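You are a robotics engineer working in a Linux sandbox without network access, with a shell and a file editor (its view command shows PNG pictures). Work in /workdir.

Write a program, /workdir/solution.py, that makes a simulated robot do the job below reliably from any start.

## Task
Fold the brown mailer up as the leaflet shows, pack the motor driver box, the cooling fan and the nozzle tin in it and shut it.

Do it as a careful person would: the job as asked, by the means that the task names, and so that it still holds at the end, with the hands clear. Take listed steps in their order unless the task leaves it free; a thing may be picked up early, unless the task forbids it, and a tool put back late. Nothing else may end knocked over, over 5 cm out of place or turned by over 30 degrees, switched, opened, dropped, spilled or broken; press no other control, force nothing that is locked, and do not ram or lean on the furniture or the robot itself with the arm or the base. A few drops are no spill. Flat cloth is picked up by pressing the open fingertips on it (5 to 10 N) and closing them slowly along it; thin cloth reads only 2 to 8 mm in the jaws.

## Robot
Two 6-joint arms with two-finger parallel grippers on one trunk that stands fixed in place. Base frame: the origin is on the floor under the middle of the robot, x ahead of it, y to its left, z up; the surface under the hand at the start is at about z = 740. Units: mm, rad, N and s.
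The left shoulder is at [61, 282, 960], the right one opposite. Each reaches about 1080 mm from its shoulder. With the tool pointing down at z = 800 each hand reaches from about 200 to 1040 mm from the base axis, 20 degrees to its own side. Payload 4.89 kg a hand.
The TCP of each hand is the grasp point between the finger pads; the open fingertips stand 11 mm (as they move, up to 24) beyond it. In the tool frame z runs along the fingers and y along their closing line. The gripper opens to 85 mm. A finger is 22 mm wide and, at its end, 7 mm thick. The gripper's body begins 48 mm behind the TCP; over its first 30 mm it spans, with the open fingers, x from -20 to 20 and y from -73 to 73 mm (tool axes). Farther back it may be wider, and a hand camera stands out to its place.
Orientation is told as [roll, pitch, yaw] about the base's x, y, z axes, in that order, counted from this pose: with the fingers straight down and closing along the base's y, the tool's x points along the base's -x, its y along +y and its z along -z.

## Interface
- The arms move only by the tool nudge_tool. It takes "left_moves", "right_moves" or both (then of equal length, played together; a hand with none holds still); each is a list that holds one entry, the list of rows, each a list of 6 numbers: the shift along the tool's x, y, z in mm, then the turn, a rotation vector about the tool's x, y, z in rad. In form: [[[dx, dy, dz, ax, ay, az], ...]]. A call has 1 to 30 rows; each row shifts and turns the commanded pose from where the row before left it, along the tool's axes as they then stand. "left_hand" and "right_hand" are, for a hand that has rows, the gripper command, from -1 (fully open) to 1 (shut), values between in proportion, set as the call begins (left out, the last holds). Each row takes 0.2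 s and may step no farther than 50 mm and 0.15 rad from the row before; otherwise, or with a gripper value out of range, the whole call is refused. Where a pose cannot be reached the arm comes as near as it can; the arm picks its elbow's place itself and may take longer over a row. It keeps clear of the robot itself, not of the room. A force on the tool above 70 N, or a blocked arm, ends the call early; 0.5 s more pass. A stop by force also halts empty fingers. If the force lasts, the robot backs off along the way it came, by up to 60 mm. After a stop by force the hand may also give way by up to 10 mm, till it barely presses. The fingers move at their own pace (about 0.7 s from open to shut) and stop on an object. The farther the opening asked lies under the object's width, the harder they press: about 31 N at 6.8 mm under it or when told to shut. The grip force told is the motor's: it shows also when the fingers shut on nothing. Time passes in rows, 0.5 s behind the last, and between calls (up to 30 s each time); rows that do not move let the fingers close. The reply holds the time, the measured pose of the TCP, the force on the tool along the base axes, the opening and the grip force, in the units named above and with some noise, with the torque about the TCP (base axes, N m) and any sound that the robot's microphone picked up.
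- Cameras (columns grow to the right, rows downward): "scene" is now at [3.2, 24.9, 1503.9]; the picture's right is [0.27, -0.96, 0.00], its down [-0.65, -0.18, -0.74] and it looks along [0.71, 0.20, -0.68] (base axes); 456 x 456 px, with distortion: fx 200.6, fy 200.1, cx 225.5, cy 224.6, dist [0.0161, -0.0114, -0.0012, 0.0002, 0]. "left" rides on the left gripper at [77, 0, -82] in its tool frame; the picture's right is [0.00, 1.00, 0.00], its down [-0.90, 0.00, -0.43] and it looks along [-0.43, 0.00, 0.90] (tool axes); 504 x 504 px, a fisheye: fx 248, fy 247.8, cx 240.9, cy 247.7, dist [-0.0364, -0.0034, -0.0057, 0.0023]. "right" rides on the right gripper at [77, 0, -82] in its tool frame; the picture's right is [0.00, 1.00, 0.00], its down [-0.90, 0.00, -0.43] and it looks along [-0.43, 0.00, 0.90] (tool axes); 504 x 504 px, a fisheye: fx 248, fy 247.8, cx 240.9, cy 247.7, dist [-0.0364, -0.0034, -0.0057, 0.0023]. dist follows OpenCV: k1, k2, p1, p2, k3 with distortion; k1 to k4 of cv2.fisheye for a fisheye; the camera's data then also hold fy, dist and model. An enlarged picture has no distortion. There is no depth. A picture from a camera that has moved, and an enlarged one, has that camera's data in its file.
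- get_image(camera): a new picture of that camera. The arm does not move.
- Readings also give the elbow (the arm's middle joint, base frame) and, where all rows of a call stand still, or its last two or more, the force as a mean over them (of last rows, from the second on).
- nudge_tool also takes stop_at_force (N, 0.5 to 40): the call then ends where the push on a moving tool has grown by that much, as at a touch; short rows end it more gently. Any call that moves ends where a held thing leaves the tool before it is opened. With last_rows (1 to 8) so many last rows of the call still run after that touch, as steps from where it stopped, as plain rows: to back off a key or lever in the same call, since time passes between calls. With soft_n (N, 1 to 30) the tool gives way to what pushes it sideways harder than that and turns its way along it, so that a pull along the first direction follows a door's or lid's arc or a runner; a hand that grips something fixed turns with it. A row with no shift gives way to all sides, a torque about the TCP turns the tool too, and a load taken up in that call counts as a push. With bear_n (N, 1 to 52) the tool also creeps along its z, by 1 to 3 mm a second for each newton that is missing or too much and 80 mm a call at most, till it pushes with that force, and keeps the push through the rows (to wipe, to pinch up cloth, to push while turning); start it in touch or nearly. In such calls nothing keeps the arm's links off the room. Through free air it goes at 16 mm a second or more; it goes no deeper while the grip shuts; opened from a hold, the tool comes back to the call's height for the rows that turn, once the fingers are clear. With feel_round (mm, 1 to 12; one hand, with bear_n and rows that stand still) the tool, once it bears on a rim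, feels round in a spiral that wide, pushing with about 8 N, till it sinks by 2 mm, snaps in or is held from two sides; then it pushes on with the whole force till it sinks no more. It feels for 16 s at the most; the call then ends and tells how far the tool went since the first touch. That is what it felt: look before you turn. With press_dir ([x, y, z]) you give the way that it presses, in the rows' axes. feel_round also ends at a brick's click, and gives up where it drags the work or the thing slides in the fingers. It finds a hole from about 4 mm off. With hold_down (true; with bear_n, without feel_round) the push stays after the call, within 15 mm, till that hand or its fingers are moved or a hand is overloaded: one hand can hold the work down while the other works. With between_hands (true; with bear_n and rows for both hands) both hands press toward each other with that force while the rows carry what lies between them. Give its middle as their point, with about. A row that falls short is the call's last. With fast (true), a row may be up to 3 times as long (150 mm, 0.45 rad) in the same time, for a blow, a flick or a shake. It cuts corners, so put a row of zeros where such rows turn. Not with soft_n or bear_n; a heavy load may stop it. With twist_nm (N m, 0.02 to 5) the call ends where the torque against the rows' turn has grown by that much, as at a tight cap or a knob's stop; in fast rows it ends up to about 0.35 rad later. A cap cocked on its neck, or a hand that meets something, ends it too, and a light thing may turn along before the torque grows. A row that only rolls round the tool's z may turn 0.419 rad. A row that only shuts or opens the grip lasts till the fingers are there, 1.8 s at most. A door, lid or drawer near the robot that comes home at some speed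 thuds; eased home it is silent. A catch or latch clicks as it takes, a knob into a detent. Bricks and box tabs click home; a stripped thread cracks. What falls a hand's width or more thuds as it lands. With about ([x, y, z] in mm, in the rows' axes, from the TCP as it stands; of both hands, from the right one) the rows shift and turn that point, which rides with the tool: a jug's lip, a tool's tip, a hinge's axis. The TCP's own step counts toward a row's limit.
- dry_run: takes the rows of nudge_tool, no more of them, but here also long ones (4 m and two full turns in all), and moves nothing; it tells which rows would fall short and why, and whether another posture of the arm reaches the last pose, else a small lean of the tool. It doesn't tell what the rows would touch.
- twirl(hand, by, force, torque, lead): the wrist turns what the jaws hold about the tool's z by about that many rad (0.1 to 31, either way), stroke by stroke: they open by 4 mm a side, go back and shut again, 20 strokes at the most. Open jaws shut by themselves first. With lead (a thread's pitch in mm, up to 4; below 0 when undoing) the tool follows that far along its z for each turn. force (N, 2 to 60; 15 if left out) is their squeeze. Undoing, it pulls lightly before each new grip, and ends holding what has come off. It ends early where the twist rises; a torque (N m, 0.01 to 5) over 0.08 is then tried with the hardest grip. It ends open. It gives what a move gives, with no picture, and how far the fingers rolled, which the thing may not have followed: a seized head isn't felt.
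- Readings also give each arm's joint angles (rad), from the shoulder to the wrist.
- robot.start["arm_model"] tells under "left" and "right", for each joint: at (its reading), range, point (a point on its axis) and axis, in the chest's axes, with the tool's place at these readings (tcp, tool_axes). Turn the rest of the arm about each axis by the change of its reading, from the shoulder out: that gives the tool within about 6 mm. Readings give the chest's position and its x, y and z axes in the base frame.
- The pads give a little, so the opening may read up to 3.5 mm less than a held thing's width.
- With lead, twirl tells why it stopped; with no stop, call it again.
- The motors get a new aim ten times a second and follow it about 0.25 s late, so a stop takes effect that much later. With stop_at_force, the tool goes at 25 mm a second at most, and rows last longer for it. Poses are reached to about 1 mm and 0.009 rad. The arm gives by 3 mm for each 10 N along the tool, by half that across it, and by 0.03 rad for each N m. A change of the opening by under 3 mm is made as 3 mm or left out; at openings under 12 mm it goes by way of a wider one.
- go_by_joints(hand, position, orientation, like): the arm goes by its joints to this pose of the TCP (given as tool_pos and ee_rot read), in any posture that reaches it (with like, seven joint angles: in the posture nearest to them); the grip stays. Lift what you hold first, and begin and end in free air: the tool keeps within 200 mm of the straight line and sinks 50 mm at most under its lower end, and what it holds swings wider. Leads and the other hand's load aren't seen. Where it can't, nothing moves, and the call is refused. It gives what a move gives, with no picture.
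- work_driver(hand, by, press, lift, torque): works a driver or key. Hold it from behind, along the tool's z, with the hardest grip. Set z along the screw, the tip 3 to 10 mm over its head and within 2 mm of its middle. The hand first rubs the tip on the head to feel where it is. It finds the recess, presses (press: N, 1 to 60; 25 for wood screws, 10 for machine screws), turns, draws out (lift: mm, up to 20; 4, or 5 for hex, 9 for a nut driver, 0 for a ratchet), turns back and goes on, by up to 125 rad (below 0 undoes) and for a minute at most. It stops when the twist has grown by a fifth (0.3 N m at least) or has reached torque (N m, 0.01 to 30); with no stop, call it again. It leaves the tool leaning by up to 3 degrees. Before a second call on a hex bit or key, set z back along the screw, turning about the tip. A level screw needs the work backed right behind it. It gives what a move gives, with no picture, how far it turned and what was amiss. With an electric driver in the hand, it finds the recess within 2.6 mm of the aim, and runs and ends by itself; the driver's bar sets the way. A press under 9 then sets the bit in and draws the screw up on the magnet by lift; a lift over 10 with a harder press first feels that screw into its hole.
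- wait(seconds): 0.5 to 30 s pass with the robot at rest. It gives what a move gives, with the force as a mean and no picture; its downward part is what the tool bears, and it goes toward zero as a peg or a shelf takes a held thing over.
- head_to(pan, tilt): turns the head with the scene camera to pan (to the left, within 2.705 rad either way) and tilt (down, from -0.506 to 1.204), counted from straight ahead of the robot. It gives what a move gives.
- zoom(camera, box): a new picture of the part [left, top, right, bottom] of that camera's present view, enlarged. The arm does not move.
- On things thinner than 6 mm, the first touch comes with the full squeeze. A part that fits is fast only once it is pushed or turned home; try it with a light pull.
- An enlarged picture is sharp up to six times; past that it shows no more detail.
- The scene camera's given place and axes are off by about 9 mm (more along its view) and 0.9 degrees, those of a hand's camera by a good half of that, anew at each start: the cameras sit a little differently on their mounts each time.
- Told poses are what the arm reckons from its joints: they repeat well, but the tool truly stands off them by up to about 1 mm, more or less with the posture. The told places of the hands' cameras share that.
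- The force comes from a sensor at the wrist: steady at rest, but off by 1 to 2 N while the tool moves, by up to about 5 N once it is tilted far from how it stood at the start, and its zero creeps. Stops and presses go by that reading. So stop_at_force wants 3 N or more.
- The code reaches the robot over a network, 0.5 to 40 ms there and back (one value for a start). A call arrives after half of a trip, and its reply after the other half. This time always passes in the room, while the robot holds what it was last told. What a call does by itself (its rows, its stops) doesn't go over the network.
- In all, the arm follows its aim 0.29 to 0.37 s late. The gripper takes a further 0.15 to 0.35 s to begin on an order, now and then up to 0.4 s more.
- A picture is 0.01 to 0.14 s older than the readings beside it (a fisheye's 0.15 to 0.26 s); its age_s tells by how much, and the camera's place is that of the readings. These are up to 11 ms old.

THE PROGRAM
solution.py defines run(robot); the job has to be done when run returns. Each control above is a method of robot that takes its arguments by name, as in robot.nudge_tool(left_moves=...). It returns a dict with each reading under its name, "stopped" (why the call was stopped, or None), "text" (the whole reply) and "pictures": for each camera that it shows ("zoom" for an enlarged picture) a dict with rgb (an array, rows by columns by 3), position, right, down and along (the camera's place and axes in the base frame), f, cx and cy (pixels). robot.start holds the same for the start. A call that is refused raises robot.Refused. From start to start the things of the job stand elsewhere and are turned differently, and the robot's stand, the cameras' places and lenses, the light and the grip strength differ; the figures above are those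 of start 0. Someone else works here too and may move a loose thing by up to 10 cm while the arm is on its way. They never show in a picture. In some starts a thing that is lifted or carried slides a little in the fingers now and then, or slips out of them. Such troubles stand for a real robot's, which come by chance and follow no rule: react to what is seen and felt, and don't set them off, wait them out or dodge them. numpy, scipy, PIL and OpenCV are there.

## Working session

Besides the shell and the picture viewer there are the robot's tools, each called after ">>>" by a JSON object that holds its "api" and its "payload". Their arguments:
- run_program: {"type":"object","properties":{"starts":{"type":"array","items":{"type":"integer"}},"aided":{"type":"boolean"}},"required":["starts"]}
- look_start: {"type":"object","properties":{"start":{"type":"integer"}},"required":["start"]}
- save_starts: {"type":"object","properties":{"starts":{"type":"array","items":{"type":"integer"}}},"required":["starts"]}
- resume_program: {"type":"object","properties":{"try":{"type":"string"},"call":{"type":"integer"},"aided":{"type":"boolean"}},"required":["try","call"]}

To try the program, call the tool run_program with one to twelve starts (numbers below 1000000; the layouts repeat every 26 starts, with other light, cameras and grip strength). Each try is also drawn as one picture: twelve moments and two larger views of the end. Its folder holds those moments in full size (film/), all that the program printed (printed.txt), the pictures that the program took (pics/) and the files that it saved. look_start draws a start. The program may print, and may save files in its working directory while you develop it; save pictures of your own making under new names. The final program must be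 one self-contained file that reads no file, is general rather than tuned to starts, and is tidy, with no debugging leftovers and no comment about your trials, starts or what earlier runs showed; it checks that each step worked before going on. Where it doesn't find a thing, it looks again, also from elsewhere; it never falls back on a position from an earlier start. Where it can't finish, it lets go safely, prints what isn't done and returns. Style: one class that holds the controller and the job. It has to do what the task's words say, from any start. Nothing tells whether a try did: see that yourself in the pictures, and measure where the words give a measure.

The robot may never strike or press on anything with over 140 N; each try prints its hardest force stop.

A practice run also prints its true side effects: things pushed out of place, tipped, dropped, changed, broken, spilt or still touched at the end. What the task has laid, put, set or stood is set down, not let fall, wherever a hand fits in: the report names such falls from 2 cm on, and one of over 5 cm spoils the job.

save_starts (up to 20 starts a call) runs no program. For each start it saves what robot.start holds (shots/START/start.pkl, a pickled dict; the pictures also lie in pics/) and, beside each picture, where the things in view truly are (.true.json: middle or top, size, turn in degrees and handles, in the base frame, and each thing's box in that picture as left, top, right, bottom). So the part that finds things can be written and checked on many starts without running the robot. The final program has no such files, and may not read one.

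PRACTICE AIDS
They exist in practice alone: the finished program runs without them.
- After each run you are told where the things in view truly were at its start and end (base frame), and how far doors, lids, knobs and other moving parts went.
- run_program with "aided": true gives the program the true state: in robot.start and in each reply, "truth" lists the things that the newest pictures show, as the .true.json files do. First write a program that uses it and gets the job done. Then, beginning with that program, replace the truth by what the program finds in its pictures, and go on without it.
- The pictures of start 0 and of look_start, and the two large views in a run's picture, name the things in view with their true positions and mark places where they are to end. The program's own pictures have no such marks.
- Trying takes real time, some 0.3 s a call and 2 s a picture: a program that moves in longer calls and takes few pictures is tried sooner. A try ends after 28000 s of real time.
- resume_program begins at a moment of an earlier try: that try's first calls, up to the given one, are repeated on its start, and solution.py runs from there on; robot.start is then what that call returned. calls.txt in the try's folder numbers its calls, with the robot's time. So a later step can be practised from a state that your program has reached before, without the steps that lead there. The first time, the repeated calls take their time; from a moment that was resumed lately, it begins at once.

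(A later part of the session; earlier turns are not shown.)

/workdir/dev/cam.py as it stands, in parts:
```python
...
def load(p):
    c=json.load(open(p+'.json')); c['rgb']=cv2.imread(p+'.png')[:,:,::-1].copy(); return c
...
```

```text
truly, parts that move: brown mailer left lid wing turns from 90 (shut) to 0 (open) degrees: 0 at the start, 0 to 172 on the way, 93.8 at the end; brown mailer tuck flap turns from 90 (shut) to 0 (open) degrees: -0 at the start, -0 to 114.4 on the way, 88.1 at the end; brown mailer left back ear turns from 90 (shut) to 0 (open) degrees: 0 at the start, -77.7 to 172 on the way, 89.5 at the end; brown mailer lid turns from 90 (shut) to 0 (open) degrees: -0 at the start, -72.4 to 91.5 on the way, 91.5 at the end; brown mailer left inner wall turns from 90 (shut) to 0 (open) degrees: 0 at the start, -0.1 to 135.8 on the way, 86.8 at the end; brown mailer left wall top turns from 90 (shut) to 0 (open) degrees: 0 at the start, -1.2 to 94.1 on the way, 92.6 at the end; brown mailer left front ear turns from 90 (shut) to 0 (open) degrees: -0 at the start, -78.8 to 172 on the way, 89.5 at the end; brown mailer back wall turns from 90 (shut) to 0 (open) degrees: -0 at the start, -0 to 161.2 on the way, 90.9 at the end
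The mailer is folded, packed and shut.

start 263: the program ran to its end; ended at 779 s after 551 calls; force stops 0; side effects: none; picture: runs/056_start263/film.png
truly, at the start (base frame, mm): brown mailer middle [714.0, 204.0, 741.0], turned -44.0 degrees; motor driver box middle [699.0, 542.0, 748.0], turned -56.0 degrees; brown mailer inside top [717.0, 207.0, 743.0], turned -44.0 degrees; cooling fan middle [660.0, -30.0, 748.0], turned -170.0 degrees; nozzle tin middle [636.0, -168.0, 748.0], turned 129.0 degrees; brown mailer left inner wall middle [572.0, 342.0, 741.0], turned to -0.0 degrees (shut 90.0, open 0.0); brown mailer left wall top middle [599.0, 316.0, 741.0], turned to -0.0 degrees (shut 90.0, open 0.0); brown mailer left outer wall middle [626.0, 290.0, 741.0], turned to -0.0 degrees (shut 90.0, open 0.0); brown mailer left back ear middle [697.0, 345.0, 741.0], turned to 0.0 degrees (shut 90.0, open 0.0); brown mailer left front ear middle [573.0, 216.0, 741.0], turned to -0.0 degrees (shut 90.0, open 0.0); brown mailer left lid wing middle [766.0, 405.0, 741.0], turned to 0.0 degrees (shut 90.0, open 0.0); brown mailer back wall middle [778.0, 270.0, 741.0], turned to -0.0 degrees (shut 90.0, open 0.0); brown mailer front wall middle [652.0, 139.0, 741.0], turned to 0.0 degrees (shut 90.0, open 0.0); brown mailer right front ear middle [732.0, 63.0, 741.0], turned to -0.0 degrees (shut 90.0, open 0.0); brown mailer lid middle [840.0, 334.0, 741.0], turned to -0.0 degrees (shut 90.0, open 0.0); brown mailer tuck flap middle [899.0, 396.0, 741.0], turned to -0.0 degrees (shut 90.0, open 0.0)
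truly, at the end (base frame, mm): brown mailer middle [698.0, 93.0, 741.0], turned -99.0 degrees; brown mailer right wall top middle [685.0, 9.0, 810.0], turned to 93.7 degrees (shut 90.0, open 0.0); brown mailer left wall top middle [711.0, 177.0, 810.0], turned to 93.2 degrees (shut 90.0, open 0.0); brown mailer right outer wall middle [684.0, 5.0, 776.0], turned to 89.6 degrees (shut 90.0, open 0.0); brown mailer right front ear middle [653.0, 14.0, 775.0], turned to 89.5 degrees (shut 90.0, open 0.0); brown mailer right lid wing middle [688.0, 18.0, 783.0], turned to 93.7 degrees (shut 90.0, open 0.0); brown mailer right inner wall middle [685.0, 13.0, 776.0], turned to 85.7 degrees (shut 90.0, open 0.0); brown mailer left outer wall middle [711.0, 180.0, 776.0], turned to 89.6 degrees (shut 90.0, open 0.0); brown mailer left lid wing middle [711.0, 167.0, 783.0], turned to 94.0 degrees (shut 90.0, open 0.0); brown mailer left inner wall middle [710.0, 173.0, 776.0], turned to 86.2 degrees (shut 90.0, open 0.0); brown mailer lid middle [698.0, 93.0, 808.0], turned to 91.5 degrees (shut 90.0, open 0.0); brown mailer front wall middle [641.0, 102.0, 776.0], turned to 89.4 degrees (shut 90.0, open 0.0); brown mailer tuck flap middle [644.0, 101.0, 775.0], turned to 88.1 degrees (shut 90.0, open 0.0)
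truly, parts that move: brown mailer left inner wall turns from 90 (shut) to 0 (open) degrees: -0 at the start, -0 to 136 on the way, 86.2 at the end; brown mailer left wall top turns from 90 (shut) to 0 (open) degrees: -0 at the start, -1.3 to 94.5 on the way, 93.2 at the end; brown mailer left outer wall turns from 90 (shut) to 0 (open) degrees: -0 at the start, -0.3 to 90.4 on the way, 89.6 at the end; brown mailer left back ear turns from 90 (shut) to 0 (open) degrees: 0 at the start, -77.9 to 172 on the way, 89.5 at the end; brown mailer left front ear turns from 90 (shut) to 0 (open) degrees: -0 at the start, -78.8 to 172 on the way, 89.5 at the end; brown mailer left lid wing turns from 90 (shut) to 0 (open) degrees: 0 at the start, 0 to 172 on the way, 94 at the end; brown mailer back wall turns from 90 (shut) to 0 (open) degrees: -0 at the start, -0 to 161.2 on the way, 90.9 at the end; brown mailer front wall turns from 90 (shut) to 0 (open) degrees: 0 at the start, 0 to 161.8 on the way, 89.4 at the end
The mailer is folded, packed and shut.

start 264: the program ran to its end; ended at 891 s after 663 calls; force stops 0; side effects: none; picture: runs/056_start264/film.png
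truly, at the start (base frame, mm): brown mailer middle [706.0, 23.0, 741.0], turned -100.0 degrees; motor driver box middle [717.0, 391.0, 748.0], turned 156.0 degrees; brown mailer inside top [710.0, 23.0, 743.0], turned -100.0 degrees; cooling fan middle [757.0, -275.0, 748.0], turned 152.0 degrees; nozzle tin middle [921.0, -249.0, 748.0], turned 77.0 degrees; brown mailer right inner wall middle [671.0, -172.0, 741.0], turned to 0.0 degrees (shut 90.0, open 0.0); brown mailer right wall top middle [677.0, -135.0, 741.0], turned to 0.0 degrees (shut 90.0, open 0.0); brown mailer right front ear middle [598.0, -69.0, 741.0], turned to -0.0 degrees (shut 90.0, open 0.0); brown mailer right outer wall middle [684.0, -98.0, 741.0], turned to -0.0 degrees (shut 90.0, open 0.0); brown mailer left front ear middle [637.0, 147.0, 741.0], turned to -0.0 degrees (shut 90.0, open 0.0); brown mailer left inner wall middle [741.0, 218.0, 741.0], turned to 0.0 degrees (shut 90.0, open 0.0); brown mailer left wall top middle [734.0, 182.0, 741.0], turned to 0.0 degrees (shut 90.0, open 0.0); brown mailer right back ear middle [774.0, -101.0, 741.0], turned to 0.0 degrees (shut 90.0, open 0.0); brown mailer left outer wall middle [728.0, 144.0, 741.0], turned to -0.0 degrees (shut 90.0, open 0.0); brown mailer front wall middle [617.0, 39.0, 741.0], turned to 0.0 degrees (shut 90.0, open 0.0); brown mailer right lid wing middle [865.0, -110.0, 741.0], turned to 0.0 degrees (shut 90.0, open 0.0)
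truly, at the end (base frame, mm): brown mailer middle [704.0, 62.0, 741.0], turned -99.0 degrees; brown mailer right wall top middle [692.0, -23.0, 810.0], turned to 93.6 degrees (shut 90.0, open 0.0); brown mailer left wall top middle [717.0, 146.0, 810.0], turned to 92.8 degrees (shut 90.0, open 0.0); brown mailer right front ear middle [661.0, -18.0, 775.0], turned to 89.5 degrees (shut 90.0, open 0.0); brown mailer right outer wall middle [691.0, -26.0, 776.0], turned to 89.6 degrees (shut 90.0, open 0.0); brown mailer left outer wall middle [718.0, 149.0, 776.0], turned to 89.6 degrees (shut 90.0, open 0.0); brown mailer right lid wing middle [695.0, -13.0, 783.0], turned to 94.0 degrees (shut 90.0, open 0.0); brown mailer left lid wing middle [717.0, 136.0, 783.0], turned to 94.7 degrees (shut 90.0, open 0.0); brown mailer right inner wall middle [692.0, -19.0, 776.0], turned to 85.8 degrees (shut 90.0, open 0.0); brown mailer left inner wall middle [716.0, 142.0, 776.0], turned to 86.6 degrees (shut 90.0, open 0.0); brown mailer lid middle [705.0, 62.0, 808.0], turned to 91.5 degrees (shut 90.0, open 0.0); brown mailer front wall middle [648.0, 70.0, 776.0], turned to 89.4 degrees (shut 90.0, open 0.0); brown mailer tuck flap middle [651.0, 70.0, 775.0], turned to 88.1 degrees (shut 90.0, open 0.0)
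truly, parts that move: brown mailer right inner wall turns from 90 (shut) to 0 (open) degrees: 0 at the start, 0 to 133.7 on the way, 85.8 at the end; brown mailer right wall top turns from 90 (shut) to 0 (open) degrees: 0 at the start, -0.2 to 94.9 on the way, 93.6 at the end; brown mailer right front ear turns from 90 (shut) to 0 (open) degrees: -0 at the start, -78.8 to 166.5 on the way, 89.5 at the end; brown mailer right outer wall turns from 90 (shut) to 0 (open) degrees: -0 at the start, -0 to 90.4 on the way, 89.6 at the end; brown mailer left front ear turns from 90 (shut) to 0 (open) degrees: -0 at the start, -78.8 to 172 on the way, 89.5 at the end; brown mailer left inner wall turns from 90 (shut) to 0 (open) degrees: 0 at the start, 0 to 135.3 on the way, 86.6 at the end; brown mailer left wall top turns from 90 (shut) to 0 (open) degrees: 0 at the start, -1.2 to 94.2 on the way, 92.8 at the end; brown mailer right back ear turns from 90 (shut) to 0 (open) degrees: 0 at the start, -73.1 to 171.1 on the way, 89.5 at the end
Trying again, because stopped in row 8 (right hand): the held thing left the tool; the commanded pose is now the measured one.
The mailer is folded, packed and shut.

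start 265: the program ran to its end; ended at 730 s after 527 calls; force stops 0; side effects: none; picture: runs/056_start265/film.png
truly, at the start (base frame, mm): brown mailer middle [739.0, 32.0, 741.0], turned -87.0 degrees; motor driver box middle [756.0, 411.0, 748.0], turned 102.0 degrees; brown mailer inside top [743.0, 32.0, 743.0], turned -87.0 degrees; cooling fan middle [908.0, -200.0, 748.0], turned -96.0 degrees; nozzle tin middle [820.0, -271.0, 748.0], turned 49.0 degrees; brown mailer left front ear middle [644.0, 138.0, 741.0], turned to -0.0 degrees (shut 90.0, open 0.0); brown mailer right inner wall middle [748.0, -166.0, 741.0], turned to 0.0 degrees (shut 90.0, open 0.0); brown mailer left wall top middle [732.0, 193.0, 741.0], turned to 0.0 degrees (shut 90.0, open 0.0); brown mailer left inner wall middle [730.0, 230.0, 741.0], turned to 0.0 degrees (shut 90.0, open 0.0); brown mailer left outer wall middle [733.0, 155.0, 741.0], turned to -0.0 degrees (shut 90.0, open 0.0); brown mailer right wall top middle [746.0, -129.0, 741.0], turned to 0.0 degrees (shut 90.0, open 0.0); brown mailer front wall middle [648.0, 28.0, 741.0], turned to -0.0 degrees (shut 90.0, open 0.0); brown mailer right outer wall middle [744.0, -91.0, 741.0], turned to -0.0 degrees (shut 90.0, open 0.0); brown mailer right front ear middle [654.0, -82.0, 741.0], turned to -0.0 degrees (shut 90.0, open 0.0); brown mailer left back ear middle [824.0, 146.0, 741.0], turned to 0.0 degrees (shut 90.0, open 0.0); brown mailer right back ear middle [833.0, -74.0, 741.0], turned to 0.0 degrees (shut 90.0, open 0.0)
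truly, at the end (base frame, mm): brown mailer middle [712.0, 18.0, 741.0], turned -98.0 degrees; brown mailer right wall top middle [701.0, -66.0, 810.0], turned to 92.5 degrees (shut 90.0, open 0.0); brown mailer left wall top middle [723.0, 103.0, 810.0], turned to 92.7 degrees (shut 90.0, open 0.0); brown mailer right outer wall middle [700.0, -70.0, 776.0], turned to 89.6 degrees (shut 90.0, open 0.0); brown mailer right front ear middle [669.0, -62.0, 775.0], turned to 89.5 degrees (shut 90.0, open 0.0); brown mailer left outer wall middle [724.0, 106.0, 776.0], turned to 89.6 degrees (shut 90.0, open 0.0); brown mailer right lid wing middle [704.0, -57.0, 783.0], turned to 94.0 degrees (shut 90.0, open 0.0); brown mailer right inner wall middle [701.0, -63.0, 776.0], turned to 86.9 degrees (shut 90.0, open 0.0); brown mailer left lid wing middle [724.0, 92.0, 783.0], turned to 94.2 degrees (shut 90.0, open 0.0); brown mailer left inner wall middle [723.0, 99.0, 776.0], turned to 86.7 degrees (shut 90.0, open 0.0); brown mailer lid middle [712.0, 18.0, 808.0], turned to 91.5 degrees (shut 90.0, open 0.0); brown mailer front wall middle [656.0, 26.0, 776.0], turned to 89.4 degrees (shut 90.0, open 0.0); brown mailer tuck flap middle [659.0, 25.0, 775.0], turned to 88.1 degrees (shut 90.0, open 0.0)
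truly, parts that move: brown mailer left front ear turns from 90 (shut) to 0 (open) degrees: -0 at the start, -78.9 to 172 on the way, 89.5 at the end; brown mailer right inner wall turns from 90 (shut) to 0 (open) degrees: 0 at the start, 0 to 132.8 on the way, 86.9 at the end; brown mailer left wall top turns from 90 (shut) to 0 (open) degrees: 0 at the start, -1.3 to 94.3 on the way, 92.7 at the end; brown mailer left inner wall turns from 90 (shut) to 0 (open) degrees: 0 at the start, -0.1 to 135.3 on the way, 86.7 at the end; brown mailer left outer wall turns from 90 (shut) to 0 (open) degrees: -0 at the start, -0 to 90.4 on the way, 89.6 at the end; brown mailer right wall top turns from 90 (shut) to 0 (open) degrees: 0 at the start, -1.2 to 94.3 on the way, 92.5 at the end; brown mailer front wall turns from 90 (shut) to 0 (open) degrees: -0 at the start, -0 to 162 on the way, 89.4 at the end; brown mailer right outer wall turns from 90 (shut) to 0 (open) degrees: -0 at the start, -0 to 90.4 on the way, 89.6 at the end
The mailer is folded, packed and shut.

start 266: the program ran to its end; ended at 841 s after 598 calls; force stops 0; side effects: none; picture: runs/056_start266/film.png
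truly, at the start (base frame, mm): brown mailer middle [735.0, -69.0, 741.0], turned -79.0 degrees; motor driver box middle [799.0, 282.0, 748.0], turned -26.0 degrees; brown mailer inside top [738.0, -68.0, 743.0], turned -79.0 degrees; cooling fan middle [895.0, -328.0, 748.0], turned 71.0 degrees; nozzle tin middle [665.0, -276.0, 748.0], turned -151.0 degrees; brown mailer left front ear middle [625.0, 21.0, 741.0], turned to -0.0 degrees (shut 90.0, open 0.0); brown mailer left inner wall middle [695.0, 125.0, 741.0], turned to 0.0 degrees (shut 90.0, open 0.0); brown mailer left wall top middle [703.0, 89.0, 741.0], turned to 0.0 degrees (shut 90.0, open 0.0); brown mailer left outer wall middle [710.0, 52.0, 741.0], turned to -0.0 degrees (shut 90.0, open 0.0); brown mailer right inner wall middle [774.0, -263.0, 741.0], turned to 0.0 degrees (shut 90.0, open 0.0); brown mailer right front ear middle [668.0, -195.0, 741.0], turned to -0.0 degrees (shut 90.0, open 0.0); brown mailer right wall top middle [766.0, -227.0, 741.0], turned to 0.0 degrees (shut 90.0, open 0.0); brown mailer right outer wall middle [759.0, -190.0, 741.0], turned to -0.0 degrees (shut 90.0, open 0.0); brown mailer front wall middle [646.0, -87.0, 741.0], turned to 0.0 degrees (shut 90.0, open 0.0); brown mailer left back ear middle [801.0, 57.0, 741.0], turned to 0.0 degrees (shut 90.0, open 0.0); brown mailer right back ear middle [844.0, -159.0, 741.0], turned to 0.0 degrees (shut 90.0, open 0.0)
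truly, at the end (base frame, mm): brown mailer middle [727.0, -18.0, 741.0], turned -99.0 degrees; brown mailer right wall top middle [713.0, -103.0, 810.0], turned to 92.4 degrees (shut 90.0, open 0.0); brown mailer left wall top middle [740.0, 66.0, 810.0], turned to 91.3 degrees (shut 90.0, open 0.0); brown mailer right outer wall middle [713.0, -106.0, 776.0], turned to 89.6 degrees (shut 90.0, open 0.0); brown mailer left outer wall middle [740.0, 69.0, 776.0], turned to 89.6 degrees (shut 90.0, open 0.0); brown mailer right front ear middle [682.0, -98.0, 775.0], turned to 89.5 degrees (shut 90.0, open 0.0); brown mailer right lid wing middle [717.0, -93.0, 783.0], turned to 94.5 degrees (shut 90.0, open 0.0); brown mailer left lid wing middle [740.0, 56.0, 783.0], turned to 93.8 degrees (shut 90.0, open 0.0); brown mailer right inner wall middle [714.0, -99.0, 776.0], turned to 87.0 degrees (shut 90.0, open 0.0); brown mailer left inner wall middle [739.0, 62.0, 776.0], turned to 88.1 degrees (shut 90.0, open 0.0); brown mailer lid middle [727.0, -19.0, 808.0], turned to 91.5 degrees (shut 90.0, open 0.0); brown mailer front wall middle [671.0, -10.0, 776.0], turned to 89.4 degrees (shut 90.0, open 0.0); brown mailer tuck flap middle [674.0, -10.0, 775.0], turned to 88.1 degrees (shut 90.0, open 0.0)
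truly, parts that move: brown mailer left front ear turns from 90 (shut) to 0 (open) degrees: -0 at the start, -78.9 to 172 on the way, 89.5 at the end; brown mailer left inner wall turns from 90 (shut) to 0 (open) degrees: 0 at the start, 0 to 135.1 on the way, 88.1 at the end; brown mailer left wall top turns from 90 (shut) to 0 (open) degrees: 0 at the start, -1.2 to 94.3 on the way, 91.3 at the end; brown mailer left outer wall turns from 90 (shut) to 0 (open) degrees: -0 at the start, -0 to 90.5 on the way, 89.6 at the end; brown mailer right inner wall turns from 90 (shut) to 0 (open) degrees: 0 at the start, 0 to 134.1 on the way, 87 at the end; brown mailer right front ear turns from 90 (shut) to 0 (open) degrees: -0 at the start, -78.9 to 169.8 on the way, 89.5 at the end; brown mailer right wall top turns from 90 (shut) to 0 (open) degrees: 0 at the start, -0.1 to 94.4 on the way, 92.4 at the end; brown mailer right outer wall turns from 90 (shut) to 0 (open) degrees: -0 at the start, -0 to 90.4 on the way, 89.6 at the end
The mailer is folded, packed and shut.

start 267: the program ran to its end; ended at 798 s after 576 calls; force stops 0; side effects: none; picture: runs/056_start267/film.png
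truly, at the start (base frame, mm): brown mailer middle [744.0, 43.0, 741.0], turned -93.0 degrees; motor driver box middle [900.0, 248.0, 748.0], turned 70.0 degrees; brown mailer inside top [748.0, 43.0, 743.0], turned -93.0 degrees; cooling fan middle [982.0, -141.0, 748.0], turned 85.0 degrees; nozzle tin middle [754.0, -243.0, 748.0], turned -169.0 degrees; brown mailer right inner wall middle [735.0, -154.0, 741.0], turned to 0.0 degrees (shut 90.0, open 0.0); brown mailer left inner wall middle [752.0, 241.0, 741.0], turned to 0.0 degrees (shut 90.0, open 0.0); brown mailer right wall top middle [736.0, -117.0, 741.0], turned to 0.0 degrees (shut 90.0, open 0.0); brown mailer left front ear middle [659.0, 157.0, 741.0], turned to -0.0 degrees (shut 90.0, open 0.0); brown mailer left wall top middle [751.0, 204.0, 741.0], turned to 0.0 degrees (shut 90.0, open 0.0); brown mailer left outer wall middle [749.0, 166.0, 741.0], turned to -0.0 degrees (shut 90.0, open 0.0); brown mailer right outer wall middle [738.0, -79.0, 741.0], turned to -0.0 degrees (shut 90.0, open 0.0); brown mailer right front ear middle [649.0, -63.0, 741.0], turned to -0.0 degrees (shut 90.0, open 0.0); brown mailer right back ear middle [828.0, -71.0, 741.0], turned to 0.0 degrees (shut 90.0, open 0.0); brown mailer left back ear middle [838.0, 149.0, 741.0], turned to 0.0 degrees (shut 90.0, open 0.0); brown mailer front wall middle [653.0, 48.0, 741.0], turned to 0.0 degrees (shut 90.0, open 0.0)
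truly, at the end (base frame, mm): brown mailer middle [700.0, 2.0, 741.0], turned -100.0 degrees; brown mailer right wall top middle [686.0, -82.0, 810.0], turned to 93.9 degrees (shut 90.0, open 0.0); brown mailer left wall top middle [714.0, 86.0, 810.0], turned to 92.8 degrees (shut 90.0, open 0.0); brown mailer right front ear middle [654.0, -77.0, 775.0], turned to 89.5 degrees (shut 90.0, open 0.0); brown mailer right outer wall middle [685.0, -86.0, 776.0], turned to 89.6 degrees (shut 90.0, open 0.0); brown mailer right lid wing middle [689.0, -73.0, 783.0], turned to 94.0 degrees (shut 90.0, open 0.0); brown mailer right inner wall middle [686.0, -79.0, 776.0], turned to 85.5 degrees (shut 90.0, open 0.0); brown mailer left outer wall middle [714.0, 89.0, 776.0], turned to 89.6 degrees (shut 90.0, open 0.0); brown mailer left lid wing middle [714.0, 75.0, 783.0], turned to 94.8 degrees (shut 90.0, open 0.0); brown mailer left inner wall middle [713.0, 82.0, 776.0], turned to 86.6 degrees (shut 90.0, open 0.0); brown mailer lid middle [700.0, 1.0, 808.0], turned to 91.5 degrees (shut 90.0, open 0.0); brown mailer front wall middle [644.0, 11.0, 776.0], turned to 89.3 degrees (shut 90.0, open 0.0); brown mailer tuck flap middle [647.0, 10.0, 775.0], turned to 88.1 degrees (shut 90.0, open 0.0)
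truly, parts that move: brown mailer right inner wall turns from 90 (shut) to 0 (open) degrees: 0 at the start, -0.1 to 133.7 on the way, 85.5 at the end; brown mailer left inner wall turns from 90 (shut) to 0 (open) degrees: 0 at the start, 0 to 134.6 on the way, 86.6 at the end; brown mailer right wall top turns from 90 (shut) to 0 (open) degrees: 0 at the start, -0.1 to 94.5 on the way, 93.9 at the end; brown mailer left front ear turns from 90 (shut) to 0 (open) degrees: -0 at the start, -78.8 to 172 on the way, 89.5 at the end; brown mailer left wall top turns from 90 (shut) to 0 (open) degrees: 0 at the start, -1.2 to 94.1 on the way, 92.8 at the end; brown mailer left outer wall turns from 90 (shut) to 0 (open) degrees: -0 at the start, -0 to 90.4 on the way, 89.6 at the end; brown mailer right outer wall turns from 90 (shut) to 0 (open) degrees: -0 at the start, -0 to 90.4 on the way, 89.6 at the end; brown mailer right front ear turns from 90 (shut) to 0 (open) degrees: -0 at the start, -78.8 to 169.8 on the way, 89.5 at the end
The mailer is folded, packed and shut.

start 268: the program ran to its end; ended at 789 s after 573 calls; force stops 0; side effects: none; picture: runs/056_start268/film.png
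truly, at the start (base frame, mm): brown mailer middle [762.0, -5.0, 741.0], turned -56.0 degrees; motor driver box middle [789.0, 281.0, 748.0], turned -28.0 degrees; brown mailer inside top [766.0, -2.0, 743.0], turned -56.0 degrees; cooling fan middle [743.0, -359.0, 748.0], turned -15.0 degrees; nozzle tin middle [703.0, -251.0, 748.0], turned 138.0 degrees; brown mailer left inner wall middle [652.0, 160.0, 741.0], turned to 0.0 degrees (shut 90.0, open 0.0); brown mailer left wall top middle [672.0, 129.0, 741.0], turned to 0.0 degrees (shut 90.0, open 0.0); brown mailer left front ear middle [627.0, 36.0, 741.0], turned to -0.0 degrees (shut 90.0, open 0.0); brown mailer left outer wall middle [694.0, 97.0, 741.0], turned to -0.0 degrees (shut 90.0, open 0.0); brown mailer right front ear middle [750.0, -146.0, 741.0], turned to -0.0 degrees (shut 90.0, open 0.0); brown mailer front wall middle [687.0, -55.0, 741.0], turned to 0.0 degrees (shut 90.0, open 0.0); brown mailer left back ear middle [775.0, 137.0, 741.0], turned to 0.0 degrees (shut 90.0, open 0.0); brown mailer right outer wall middle [831.0, -107.0, 741.0], turned to -0.0 degrees (shut 90.0, open 0.0); brown mailer right wall top middle [852.0, -138.0, 741.0], turned to 0.0 degrees (shut 90.0, open 0.0); brown mailer right inner wall middle [873.0, -169.0, 741.0], turned to 0.0 degrees (shut 90.0, open 0.0); brown mailer back wall middle [838.0, 46.0, 741.0], turned to -0.0 degrees (shut 90.0, open 0.0)
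truly, at the end (base frame, mm): brown mailer middle [716.0, -12.0, 741.0], turned -98.0 degrees; brown mailer right wall top middle [704.0, -97.0, 810.0], turned to 93.6 degrees (shut 90.0, open 0.0); brown mailer left wall top middle [727.0, 72.0, 810.0], turned to 93.0 degrees (shut 90.0, open 0.0); brown mailer right outer wall middle [703.0, -100.0, 776.0], turned to 89.6 degrees (shut 90.0, open 0.0); brown mailer right front ear middle [672.0, -92.0, 775.0], turned to 89.5 degrees (shut 90.0, open 0.0); brown mailer right lid wing middle [707.0, -87.0, 783.0], turned to 94.5 degrees (shut 90.0, open 0.0); brown mailer left outer wall middle [728.0, 75.0, 776.0], turned to 89.6 degrees (shut 90.0, open 0.0); brown mailer right inner wall middle [704.0, -93.0, 776.0], turned to 85.8 degrees (shut 90.0, open 0.0); brown mailer left lid wing middle [728.0, 62.0, 783.0], turned to 94.1 degrees (shut 90.0, open 0.0); brown mailer left inner wall middle [727.0, 68.0, 776.0], turned to 86.3 degrees (shut 90.0, open 0.0); brown mailer lid middle [716.0, -12.0, 808.0], turned to 91.5 degrees (shut 90.0, open 0.0); brown mailer front wall middle [659.0, -4.0, 776.0], turned to 89.4 degrees (shut 90.0, open 0.0); brown mailer tuck flap middle [662.0, -5.0, 775.0], turned to 88.1 degrees (shut 90.0, open 0.0)
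truly, parts that move: brown mailer left inner wall turns from 90 (shut) to 0 (open) degrees: 0 at the start, -0.1 to 134.7 on the way, 86.3 at the end; brown mailer left wall top turns from 90 (shut) to 0 (open) degrees: 0 at the start, -1.2 to 94.2 on the way, 93 at the end; brown mailer left front ear turns from 90 (shut) to 0 (open) degrees: -0 at the start, -78.8 to 172 on the way, 89.5 at the end; brown mailer left outer wall turns from 90 (shut) to 0 (open) degrees: -0 at the start, -0 to 90.4 on the way, 89.6 at the end; brown mailer right front ear turns from 90 (shut) to 0 (open) degrees: -0 at the start, -78.8 to 170.5 on the way, 89.5 at the end; brown mailer front wall turns from 90 (shut) to 0 (open) degrees: 0 at the start, 0 to 161.9 on the way, 89.4 at the end; brown mailer left back ear turns from 90 (shut) to 0 (open) degrees: 0 at the start, -77.3 to 171.8 on the way, 89.5 at the end; brown mailer right outer wall turns from 90 (shut) to 0 (open) degrees: -0 at the start, -0 to 90.4 on the way, 89.6 at the end
The mailer is folded, packed and shut.

start 269: the program ran to its end; ended at 771 s after 540 calls; force stops 0; side effects: none; picture: runs/056_start269/film.png
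truly, at the start (base frame, mm): brown mailer middle [775.0, 57.0, 741.0], turned -126.0 degrees; motor driver box middle [671.0, 286.0, 748.0], turned -148.0 degrees; brown mailer inside top [778.0, 54.0, 743.0], turned -126.0 degrees; cooling fan middle [682.0, -228.0, 748.0], turned -171.0 degrees; nozzle tin middle [803.0, -251.0, 748.0], turned 165.0 degrees; brown mailer left front ear middle [768.0, 198.0, 741.0], turned to -0.0 degrees (shut 90.0, open 0.0); brown mailer front wall middle [702.0, 110.0, 741.0], turned to 0.0 degrees (shut 90.0, open 0.0); brown mailer right inner wall middle [658.0, -103.0, 741.0], turned to 0.0 degrees (shut 90.0, open 0.0); brown mailer right wall top middle [680.0, -73.0, 741.0], turned to 0.0 degrees (shut 90.0, open 0.0); brown mailer right back ear middle [782.0, -85.0, 741.0], turned to 0.0 degrees (shut 90.0, open 0.0); brown mailer left outer wall middle [848.0, 156.0, 741.0], turned to -0.0 degrees (shut 90.0, open 0.0); brown mailer right front ear middle [638.0, 21.0, 741.0], turned to -0.0 degrees (shut 90.0, open 0.0); brown mailer right lid wing middle [860.0, -133.0, 741.0], turned to 0.0 degrees (shut 90.0, open 0.0); brown mailer right outer wall middle [702.0, -43.0, 741.0], turned to -0.0 degrees (shut 90.0, open 0.0); brown mailer left wall top middle [870.0, 186.0, 741.0], turned to 0.0 degrees (shut 90.0, open 0.0); brown mailer left inner wall middle [892.0, 216.0, 741.0], turned to 0.0 degrees (shut 90.0, open 0.0)
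truly, at the end (base frame, mm): brown mailer middle [699.0, 59.0, 741.0], turned -99.0 degrees; brown mailer right wall top middle [685.0, -25.0, 810.0], turned to 93.8 degrees (shut 90.0, open 0.0); brown mailer left wall top middle [713.0, 143.0, 810.0], turned to 93.2 degrees (shut 90.0, open 0.0); brown mailer right outer wall middle [685.0, -28.0, 776.0], turned to 89.6 degrees (shut 90.0, open 0.0); brown mailer right front ear middle [654.0, -20.0, 775.0], turned to 89.5 degrees (shut 90.0, open 0.0); brown mailer right lid wing middle [688.0, -15.0, 783.0], turned to 94.6 degrees (shut 90.0, open 0.0); brown mailer right inner wall middle [686.0, -21.0, 776.0], turned to 85.6 degrees (shut 90.0, open 0.0); brown mailer left outer wall middle [714.0, 146.0, 776.0], turned to 89.6 degrees (shut 90.0, open 0.0); brown mailer left lid wing middle [713.0, 133.0, 783.0], turned to 94.5 degrees (shut 90.0, open 0.0); brown mailer left inner wall middle [713.0, 139.0, 776.0], turned to 86.2 degrees (shut 90.0, open 0.0); brown mailer lid middle [700.0, 59.0, 808.0], turned to 91.4 degrees (shut 90.0, open 0.0); brown mailer front wall middle [643.0, 68.0, 776.0], turned to 89.3 degrees (shut 90.0, open 0.0); brown mailer tuck flap middle [646.0, 68.0, 775.0], turned to 88.2 degrees (shut 90.0, open 0.0)
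truly, parts that move: brown mailer left front ear turns from 90 (shut) to 0 (open) degrees: -0 at the start, -78.9 to 172 on the way, 89.5 at the end; brown mailer front wall turns from 90 (shut) to 0 (open) degrees: 0 at the start, 0 to 162 on the way, 89.3 at the end; brown mailer right inner wall turns from 90 (shut) to 0 (open) degrees: 0 at the start, -0.1 to 134 on the way, 85.6 at the end; brown mailer right wall top turns from 90 (shut) to 0 (open) degrees: 0 at the start, -0.1 to 95.1 on the way, 93.8 at the end; brown mailer right back ear turns from 90 (shut) to 0 (open) degrees: 0 at the start, -72.1 to 170.6 on the way, 89.5 at the end; brown mailer left outer wall turns from 90 (shut) to 0 (open) degrees: -0 at the start, -0 to 90.4 on the way, 89.6 at the end; brown mailer right front ear turns from 90 (shut) to 0 (open) degrees: -0 at the start, -78.9 to 168.9 on the way, 89.5 at the end; brown mailer right lid wing turns from 90 (shut) to 0 (open) degrees: 0 at the start, 0 to 172 on the way, 94.6 at the end
The mailer is folded, packed and shut.

start 270: the program ran to its end; ended at 747 s after 540 calls; force stops 0; side effects: none; picture: runs/056_start270/film.png
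truly, at the start (base frame, mm): brown mailer middle [749.0, 73.0, 741.0], turned -71.0 degrees; motor driver box middle [788.0, 350.0, 748.0], turned 97.0 degrees; brown mailer inside top [753.0, 74.0, 743.0], turned -71.0 degrees; cooling fan middle [833.0, -198.0, 748.0], turned -43.0 degrees; nozzle tin middle [688.0, -224.0, 748.0], turned 6.0 degrees; brown mailer left inner wall middle [686.0, 261.0, 741.0], turned to 0.0 degrees (shut 90.0, open 0.0); brown mailer left front ear middle [629.0, 149.0, 741.0], turned to -0.0 degrees (shut 90.0, open 0.0); brown mailer left wall top middle [698.0, 226.0, 741.0], turned to 0.0 degrees (shut 90.0, open 0.0); brown mailer left outer wall middle [710.0, 190.0, 741.0], turned to -0.0 degrees (shut 90.0, open 0.0); brown mailer front wall middle [663.0, 44.0, 741.0], turned to 0.0 degrees (shut 90.0, open 0.0); brown mailer left back ear middle [799.0, 206.0, 741.0], turned to 0.0 degrees (shut 90.0, open 0.0); brown mailer right front ear middle [699.0, -60.0, 741.0], turned to -0.0 degrees (shut 90.0, open 0.0); brown mailer back wall middle [835.0, 102.0, 741.0], turned to -0.0 degrees (shut 90.0, open 0.0); brown mailer left lid wing middle [887.0, 228.0, 741.0], turned to 0.0 degrees (shut 90.0, open 0.0); brown mailer right inner wall middle [813.0, -115.0, 741.0], turned to 0.0 degrees (shut 90.0, open 0.0); brown mailer right wall top middle [801.0, -79.0, 741.0], turned to 0.0 degrees (shut 90.0, open 0.0)
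truly, at the end (base frame, mm): brown mailer middle [698.0, 12.0, 741.0], turned -99.0 degrees; brown mailer right wall top middle [685.0, -72.0, 810.0], turned to 93.5 degrees (shut 90.0, open 0.0); brown mailer left wall top middle [711.0, 96.0, 810.0], turned to 92.7 degrees (shut 90.0, open 0.0); brown mailer right outer wall middle [684.0, -75.0, 776.0], turned to 89.6 degrees (shut 90.0, open 0.0); brown mailer right front ear middle [653.0, -67.0, 775.0], turned to 89.5 degrees (shut 90.0, open 0.0); brown mailer left outer wall middle [712.0, 100.0, 776.0], turned to 89.6 degrees (shut 90.0, open 0.0); brown mailer right lid wing middle [688.0, -63.0, 783.0], turned to 93.7 degrees (shut 90.0, open 0.0); brown mailer right inner wall middle [685.0, -68.0, 776.0], turned to 85.9 degrees (shut 90.0, open 0.0); brown mailer left inner wall middle [711.0, 92.0, 776.0], turned to 86.7 degrees (shut 90.0, open 0.0); brown mailer left lid wing middle [711.0, 85.0, 783.0], turned to 96.1 degrees (shut 90.0, open 0.0); brown mailer lid middle [698.0, 12.0, 808.0], turned to 91.5 degrees (shut 90.0, open 0.0); brown mailer front wall middle [642.0, 21.0, 776.0], turned to 89.3 degrees (shut 90.0, open 0.0); brown mailer tuck flap middle [645.0, 20.0, 775.0], turned to 88.1 degrees (shut 90.0, open 0.0)
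truly, parts that move: brown mailer left inner wall turns from 90 (shut) to 0 (open) degrees: 0 at the start, 0 to 134.7 on the way, 86.7 at the end; brown mailer left front ear turns from 90 (shut) to 0 (open) degrees: -0 at the start, -78.9 to 172 on the way, 89.5 at the end; brown mailer left wall top turns from 90 (shut) to 0 (open) degrees: 0 at the start, -1.2 to 94.2 on the way, 92.7 at the end; brown mailer left outer wall turns from 90 (shut) to 0 (open) degrees: -0 at the start, -0.1 to 90.4 on the way, 89.6 at the end; brown mailer front wall turns from 90 (shut) to 0 (open) degrees: 0 at the start, 0 to 162 on the way, 89.3 at the end; brown mailer left back ear turns from 90 (shut) to 0 (open) degrees: 0 at the start, -77 to 172 on the way, 89.5 at the end; brown mailer right front ear turns from 90 (shut) to 0 (open) degrees: -0 at the start, -78.9 to 170 on the way, 89.5 at the end; brown mailer back wall turns from 90 (shut) to 0 (open) degrees: -0 at the start, -0 to 161 on the way, 90.9 at the end
The mailer is folded, packed and shut.

start 271: the program ran to its end; ended at 838 s after 597 calls; force stops 0; side effects: none; picture: runs/056_start271/film.png
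truly, at the start (base frame, mm): brown mailer middle [772.0, 6.0, 741.0], turned -122.0 degrees; motor driver box middle [759.0, 258.0, 748.0], turned -71.0 degrees; brown mailer inside top [775.0, 4.0, 743.0], turned -122.0 degrees; cooling fan middle [976.0, -271.0, 748.0], turned -127.0 degrees; nozzle tin middle [790.0, -313.0, 748.0], turned 112.0 degrees; brown mailer right inner wall middle [668.0, -163.0, 741.0], turned to 0.0 degrees (shut 90.0, open 0.0); brown mailer right wall top middle [687.0, -131.0, 741.0], turned to 0.0 degrees (shut 90.0, open 0.0); brown mailer front wall middle [695.0, 54.0, 741.0], turned to 0.0 degrees (shut 90.0, open 0.0); brown mailer right front ear middle [638.0, -41.0, 741.0], turned to -0.0 degrees (shut 90.0, open 0.0); brown mailer left front ear middle [753.0, 147.0, 741.0], turned to -0.0 degrees (shut 90.0, open 0.0); brown mailer right outer wall middle [707.0, -99.0, 741.0], turned to -0.0 degrees (shut 90.0, open 0.0); brown mailer right back ear middle [790.0, -135.0, 741.0], turned to 0.0 degrees (shut 90.0, open 0.0); brown mailer left outer wall middle [836.0, 110.0, 741.0], turned to -0.0 degrees (shut 90.0, open 0.0)
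truly, at the end (base frame, mm): brown mailer middle [708.0, -8.0, 741.0], turned -99.0 degrees; brown mailer right wall top middle [695.0, -92.0, 810.0], turned to 92.7 degrees (shut 90.0, open 0.0); brown mailer left wall top middle [722.0, 76.0, 810.0], turned to 92.8 degrees (shut 90.0, open 0.0); brown mailer right outer wall middle [695.0, -95.0, 776.0], turned to 89.6 degrees (shut 90.0, open 0.0); brown mailer right front ear middle [664.0, -87.0, 775.0], turned to 89.5 degrees (shut 90.0, open 0.0); brown mailer left outer wall middle [722.0, 80.0, 776.0], turned to 89.6 degrees (shut 90.0, open 0.0); brown mailer right lid wing middle [699.0, -83.0, 783.0], turned to 94.0 degrees (shut 90.0, open 0.0); brown mailer right inner wall middle [696.0, -88.0, 776.0], turned to 86.7 degrees (shut 90.0, open 0.0); brown mailer left lid wing middle [722.0, 66.0, 783.0], turned to 94.3 degrees (shut 90.0, open 0.0); brown mailer left inner wall middle [721.0, 72.0, 776.0], turned to 86.6 degrees (shut 90.0, open 0.0); brown mailer lid middle [709.0, -8.0, 808.0], turned to 91.5 degrees (shut 90.0, open 0.0); brown mailer front wall middle [652.0, 1.0, 776.0], turned to 89.3 degrees (shut 90.0, open 0.0); brown mailer tuck flap middle [655.0, 0.0, 775.0], turned to 88.1 degrees (shut 90.0, open 0.0)
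truly, parts that move: brown mailer right inner wall turns from 90 (shut) to 0 (open) degrees: 0 at the start, 0 to 133.7 on the way, 86.7 at the end; brown mailer right wall top turns from 90 (shut) to 0 (open) degrees: 0 at the start, -0.2 to 94.4 on the way, 92.7 at the end; brown mailer front wall turns from 90 (shut) to 0 (open) degrees: 0 at the start, 0 to 162 on the way, 89.3 at the end; brown mailer right front ear turns from 90 (shut) to 0 (open) degrees: -0 at the start, -78.8 to 169 on the way, 89.5 at the end; brown mailer left front ear turns from 90 (shut) to 0 (open) degrees: -0 at the start, -78.8 to 172 on the way, 89.5 at the end; brown mailer right outer wall turns from 90 (shut) to 0 (open) degrees: -0 at the start, -0 to 90.4 on the way, 89.6 at the end; brown mailer right back ear turns from 90 (shut) to 0 (open) degrees: 0 at the start, -73.3 to 168.5 on the way, 89.5 at the end; brown mailer left outer wall turns from 90 (shut) to 0 (open) degrees: -0 at the start, -0 to 90.4 on the way, 89.6 at the end
The mailer is folded, packed and shut.
```

```bash
cd /workdir; cat > dev/check.py <<'EOF'
import sys,glob,json,cv2,numpy as np
tiles=[]
for d in sorted(glob.glob(sys.argv[1])):
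    best=None
    for f in sorted(glob.glob(d+'/pics/*_left.json')+glob.glob(d+'/pics/*_right.json')):
        c=json.load(open(f))
        if abs(c['position'][2]-(740+175+11+82))<4 and abs(c['along'][2]+0.9)<0.02: best=f
    a=cv2.imread(best[:-4]+'png'); a=cv2.resize(a[130:330,140:340],(210,210))
    z=sorted(glob.glob(d+'/pics/*_zoom.png'))[-1]; b=cv2.imread(z); h=len(b); b=cv2.resize(b[h//5:h*4//5,h//5:h*4//5],(210,210))
    t=np.hstack([a,b]); cv2.putText(t,d.split('start')[-1],(4,16),0,0.55,(0,0,255),2); tiles.append(t)
while len(tiles)%3: tiles.append(tiles[0]*0)
cv2.imwrite('pics/check.png',np.vstack([np.hstack(tiles[k:k+3]) for k in range(0,len(tiles),3)]))
EOF
python3 dev/check.py 'runs/056*'
```

```text
(no output)
```

View /workdir/pics/check.png

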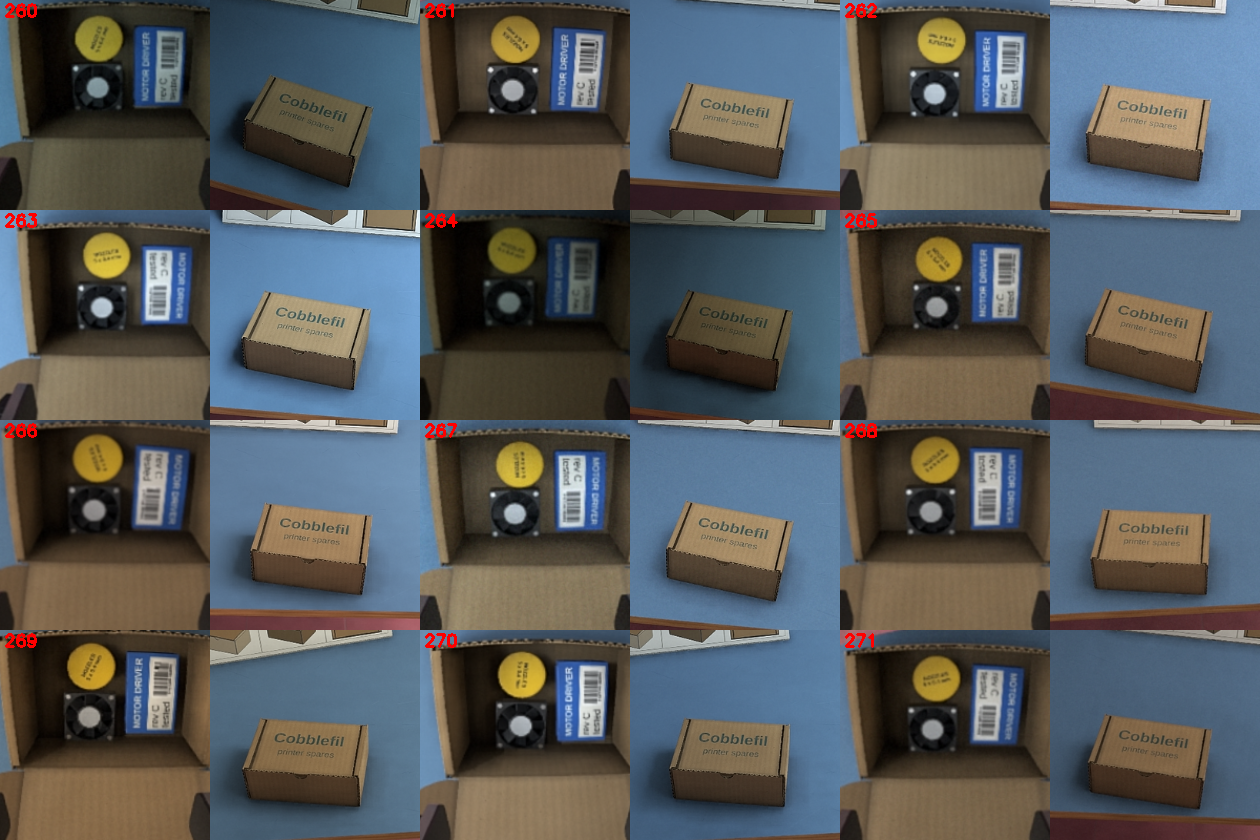

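```bash
cd /workdir && cmp solution.py dev/old/final1.py && echo same && wc solution.py && ls runs | tail -5
```

```text
same
 1435  9329 74720 solution.py
056_start267
056_start268
056_start269
056_start270
056_start271
```

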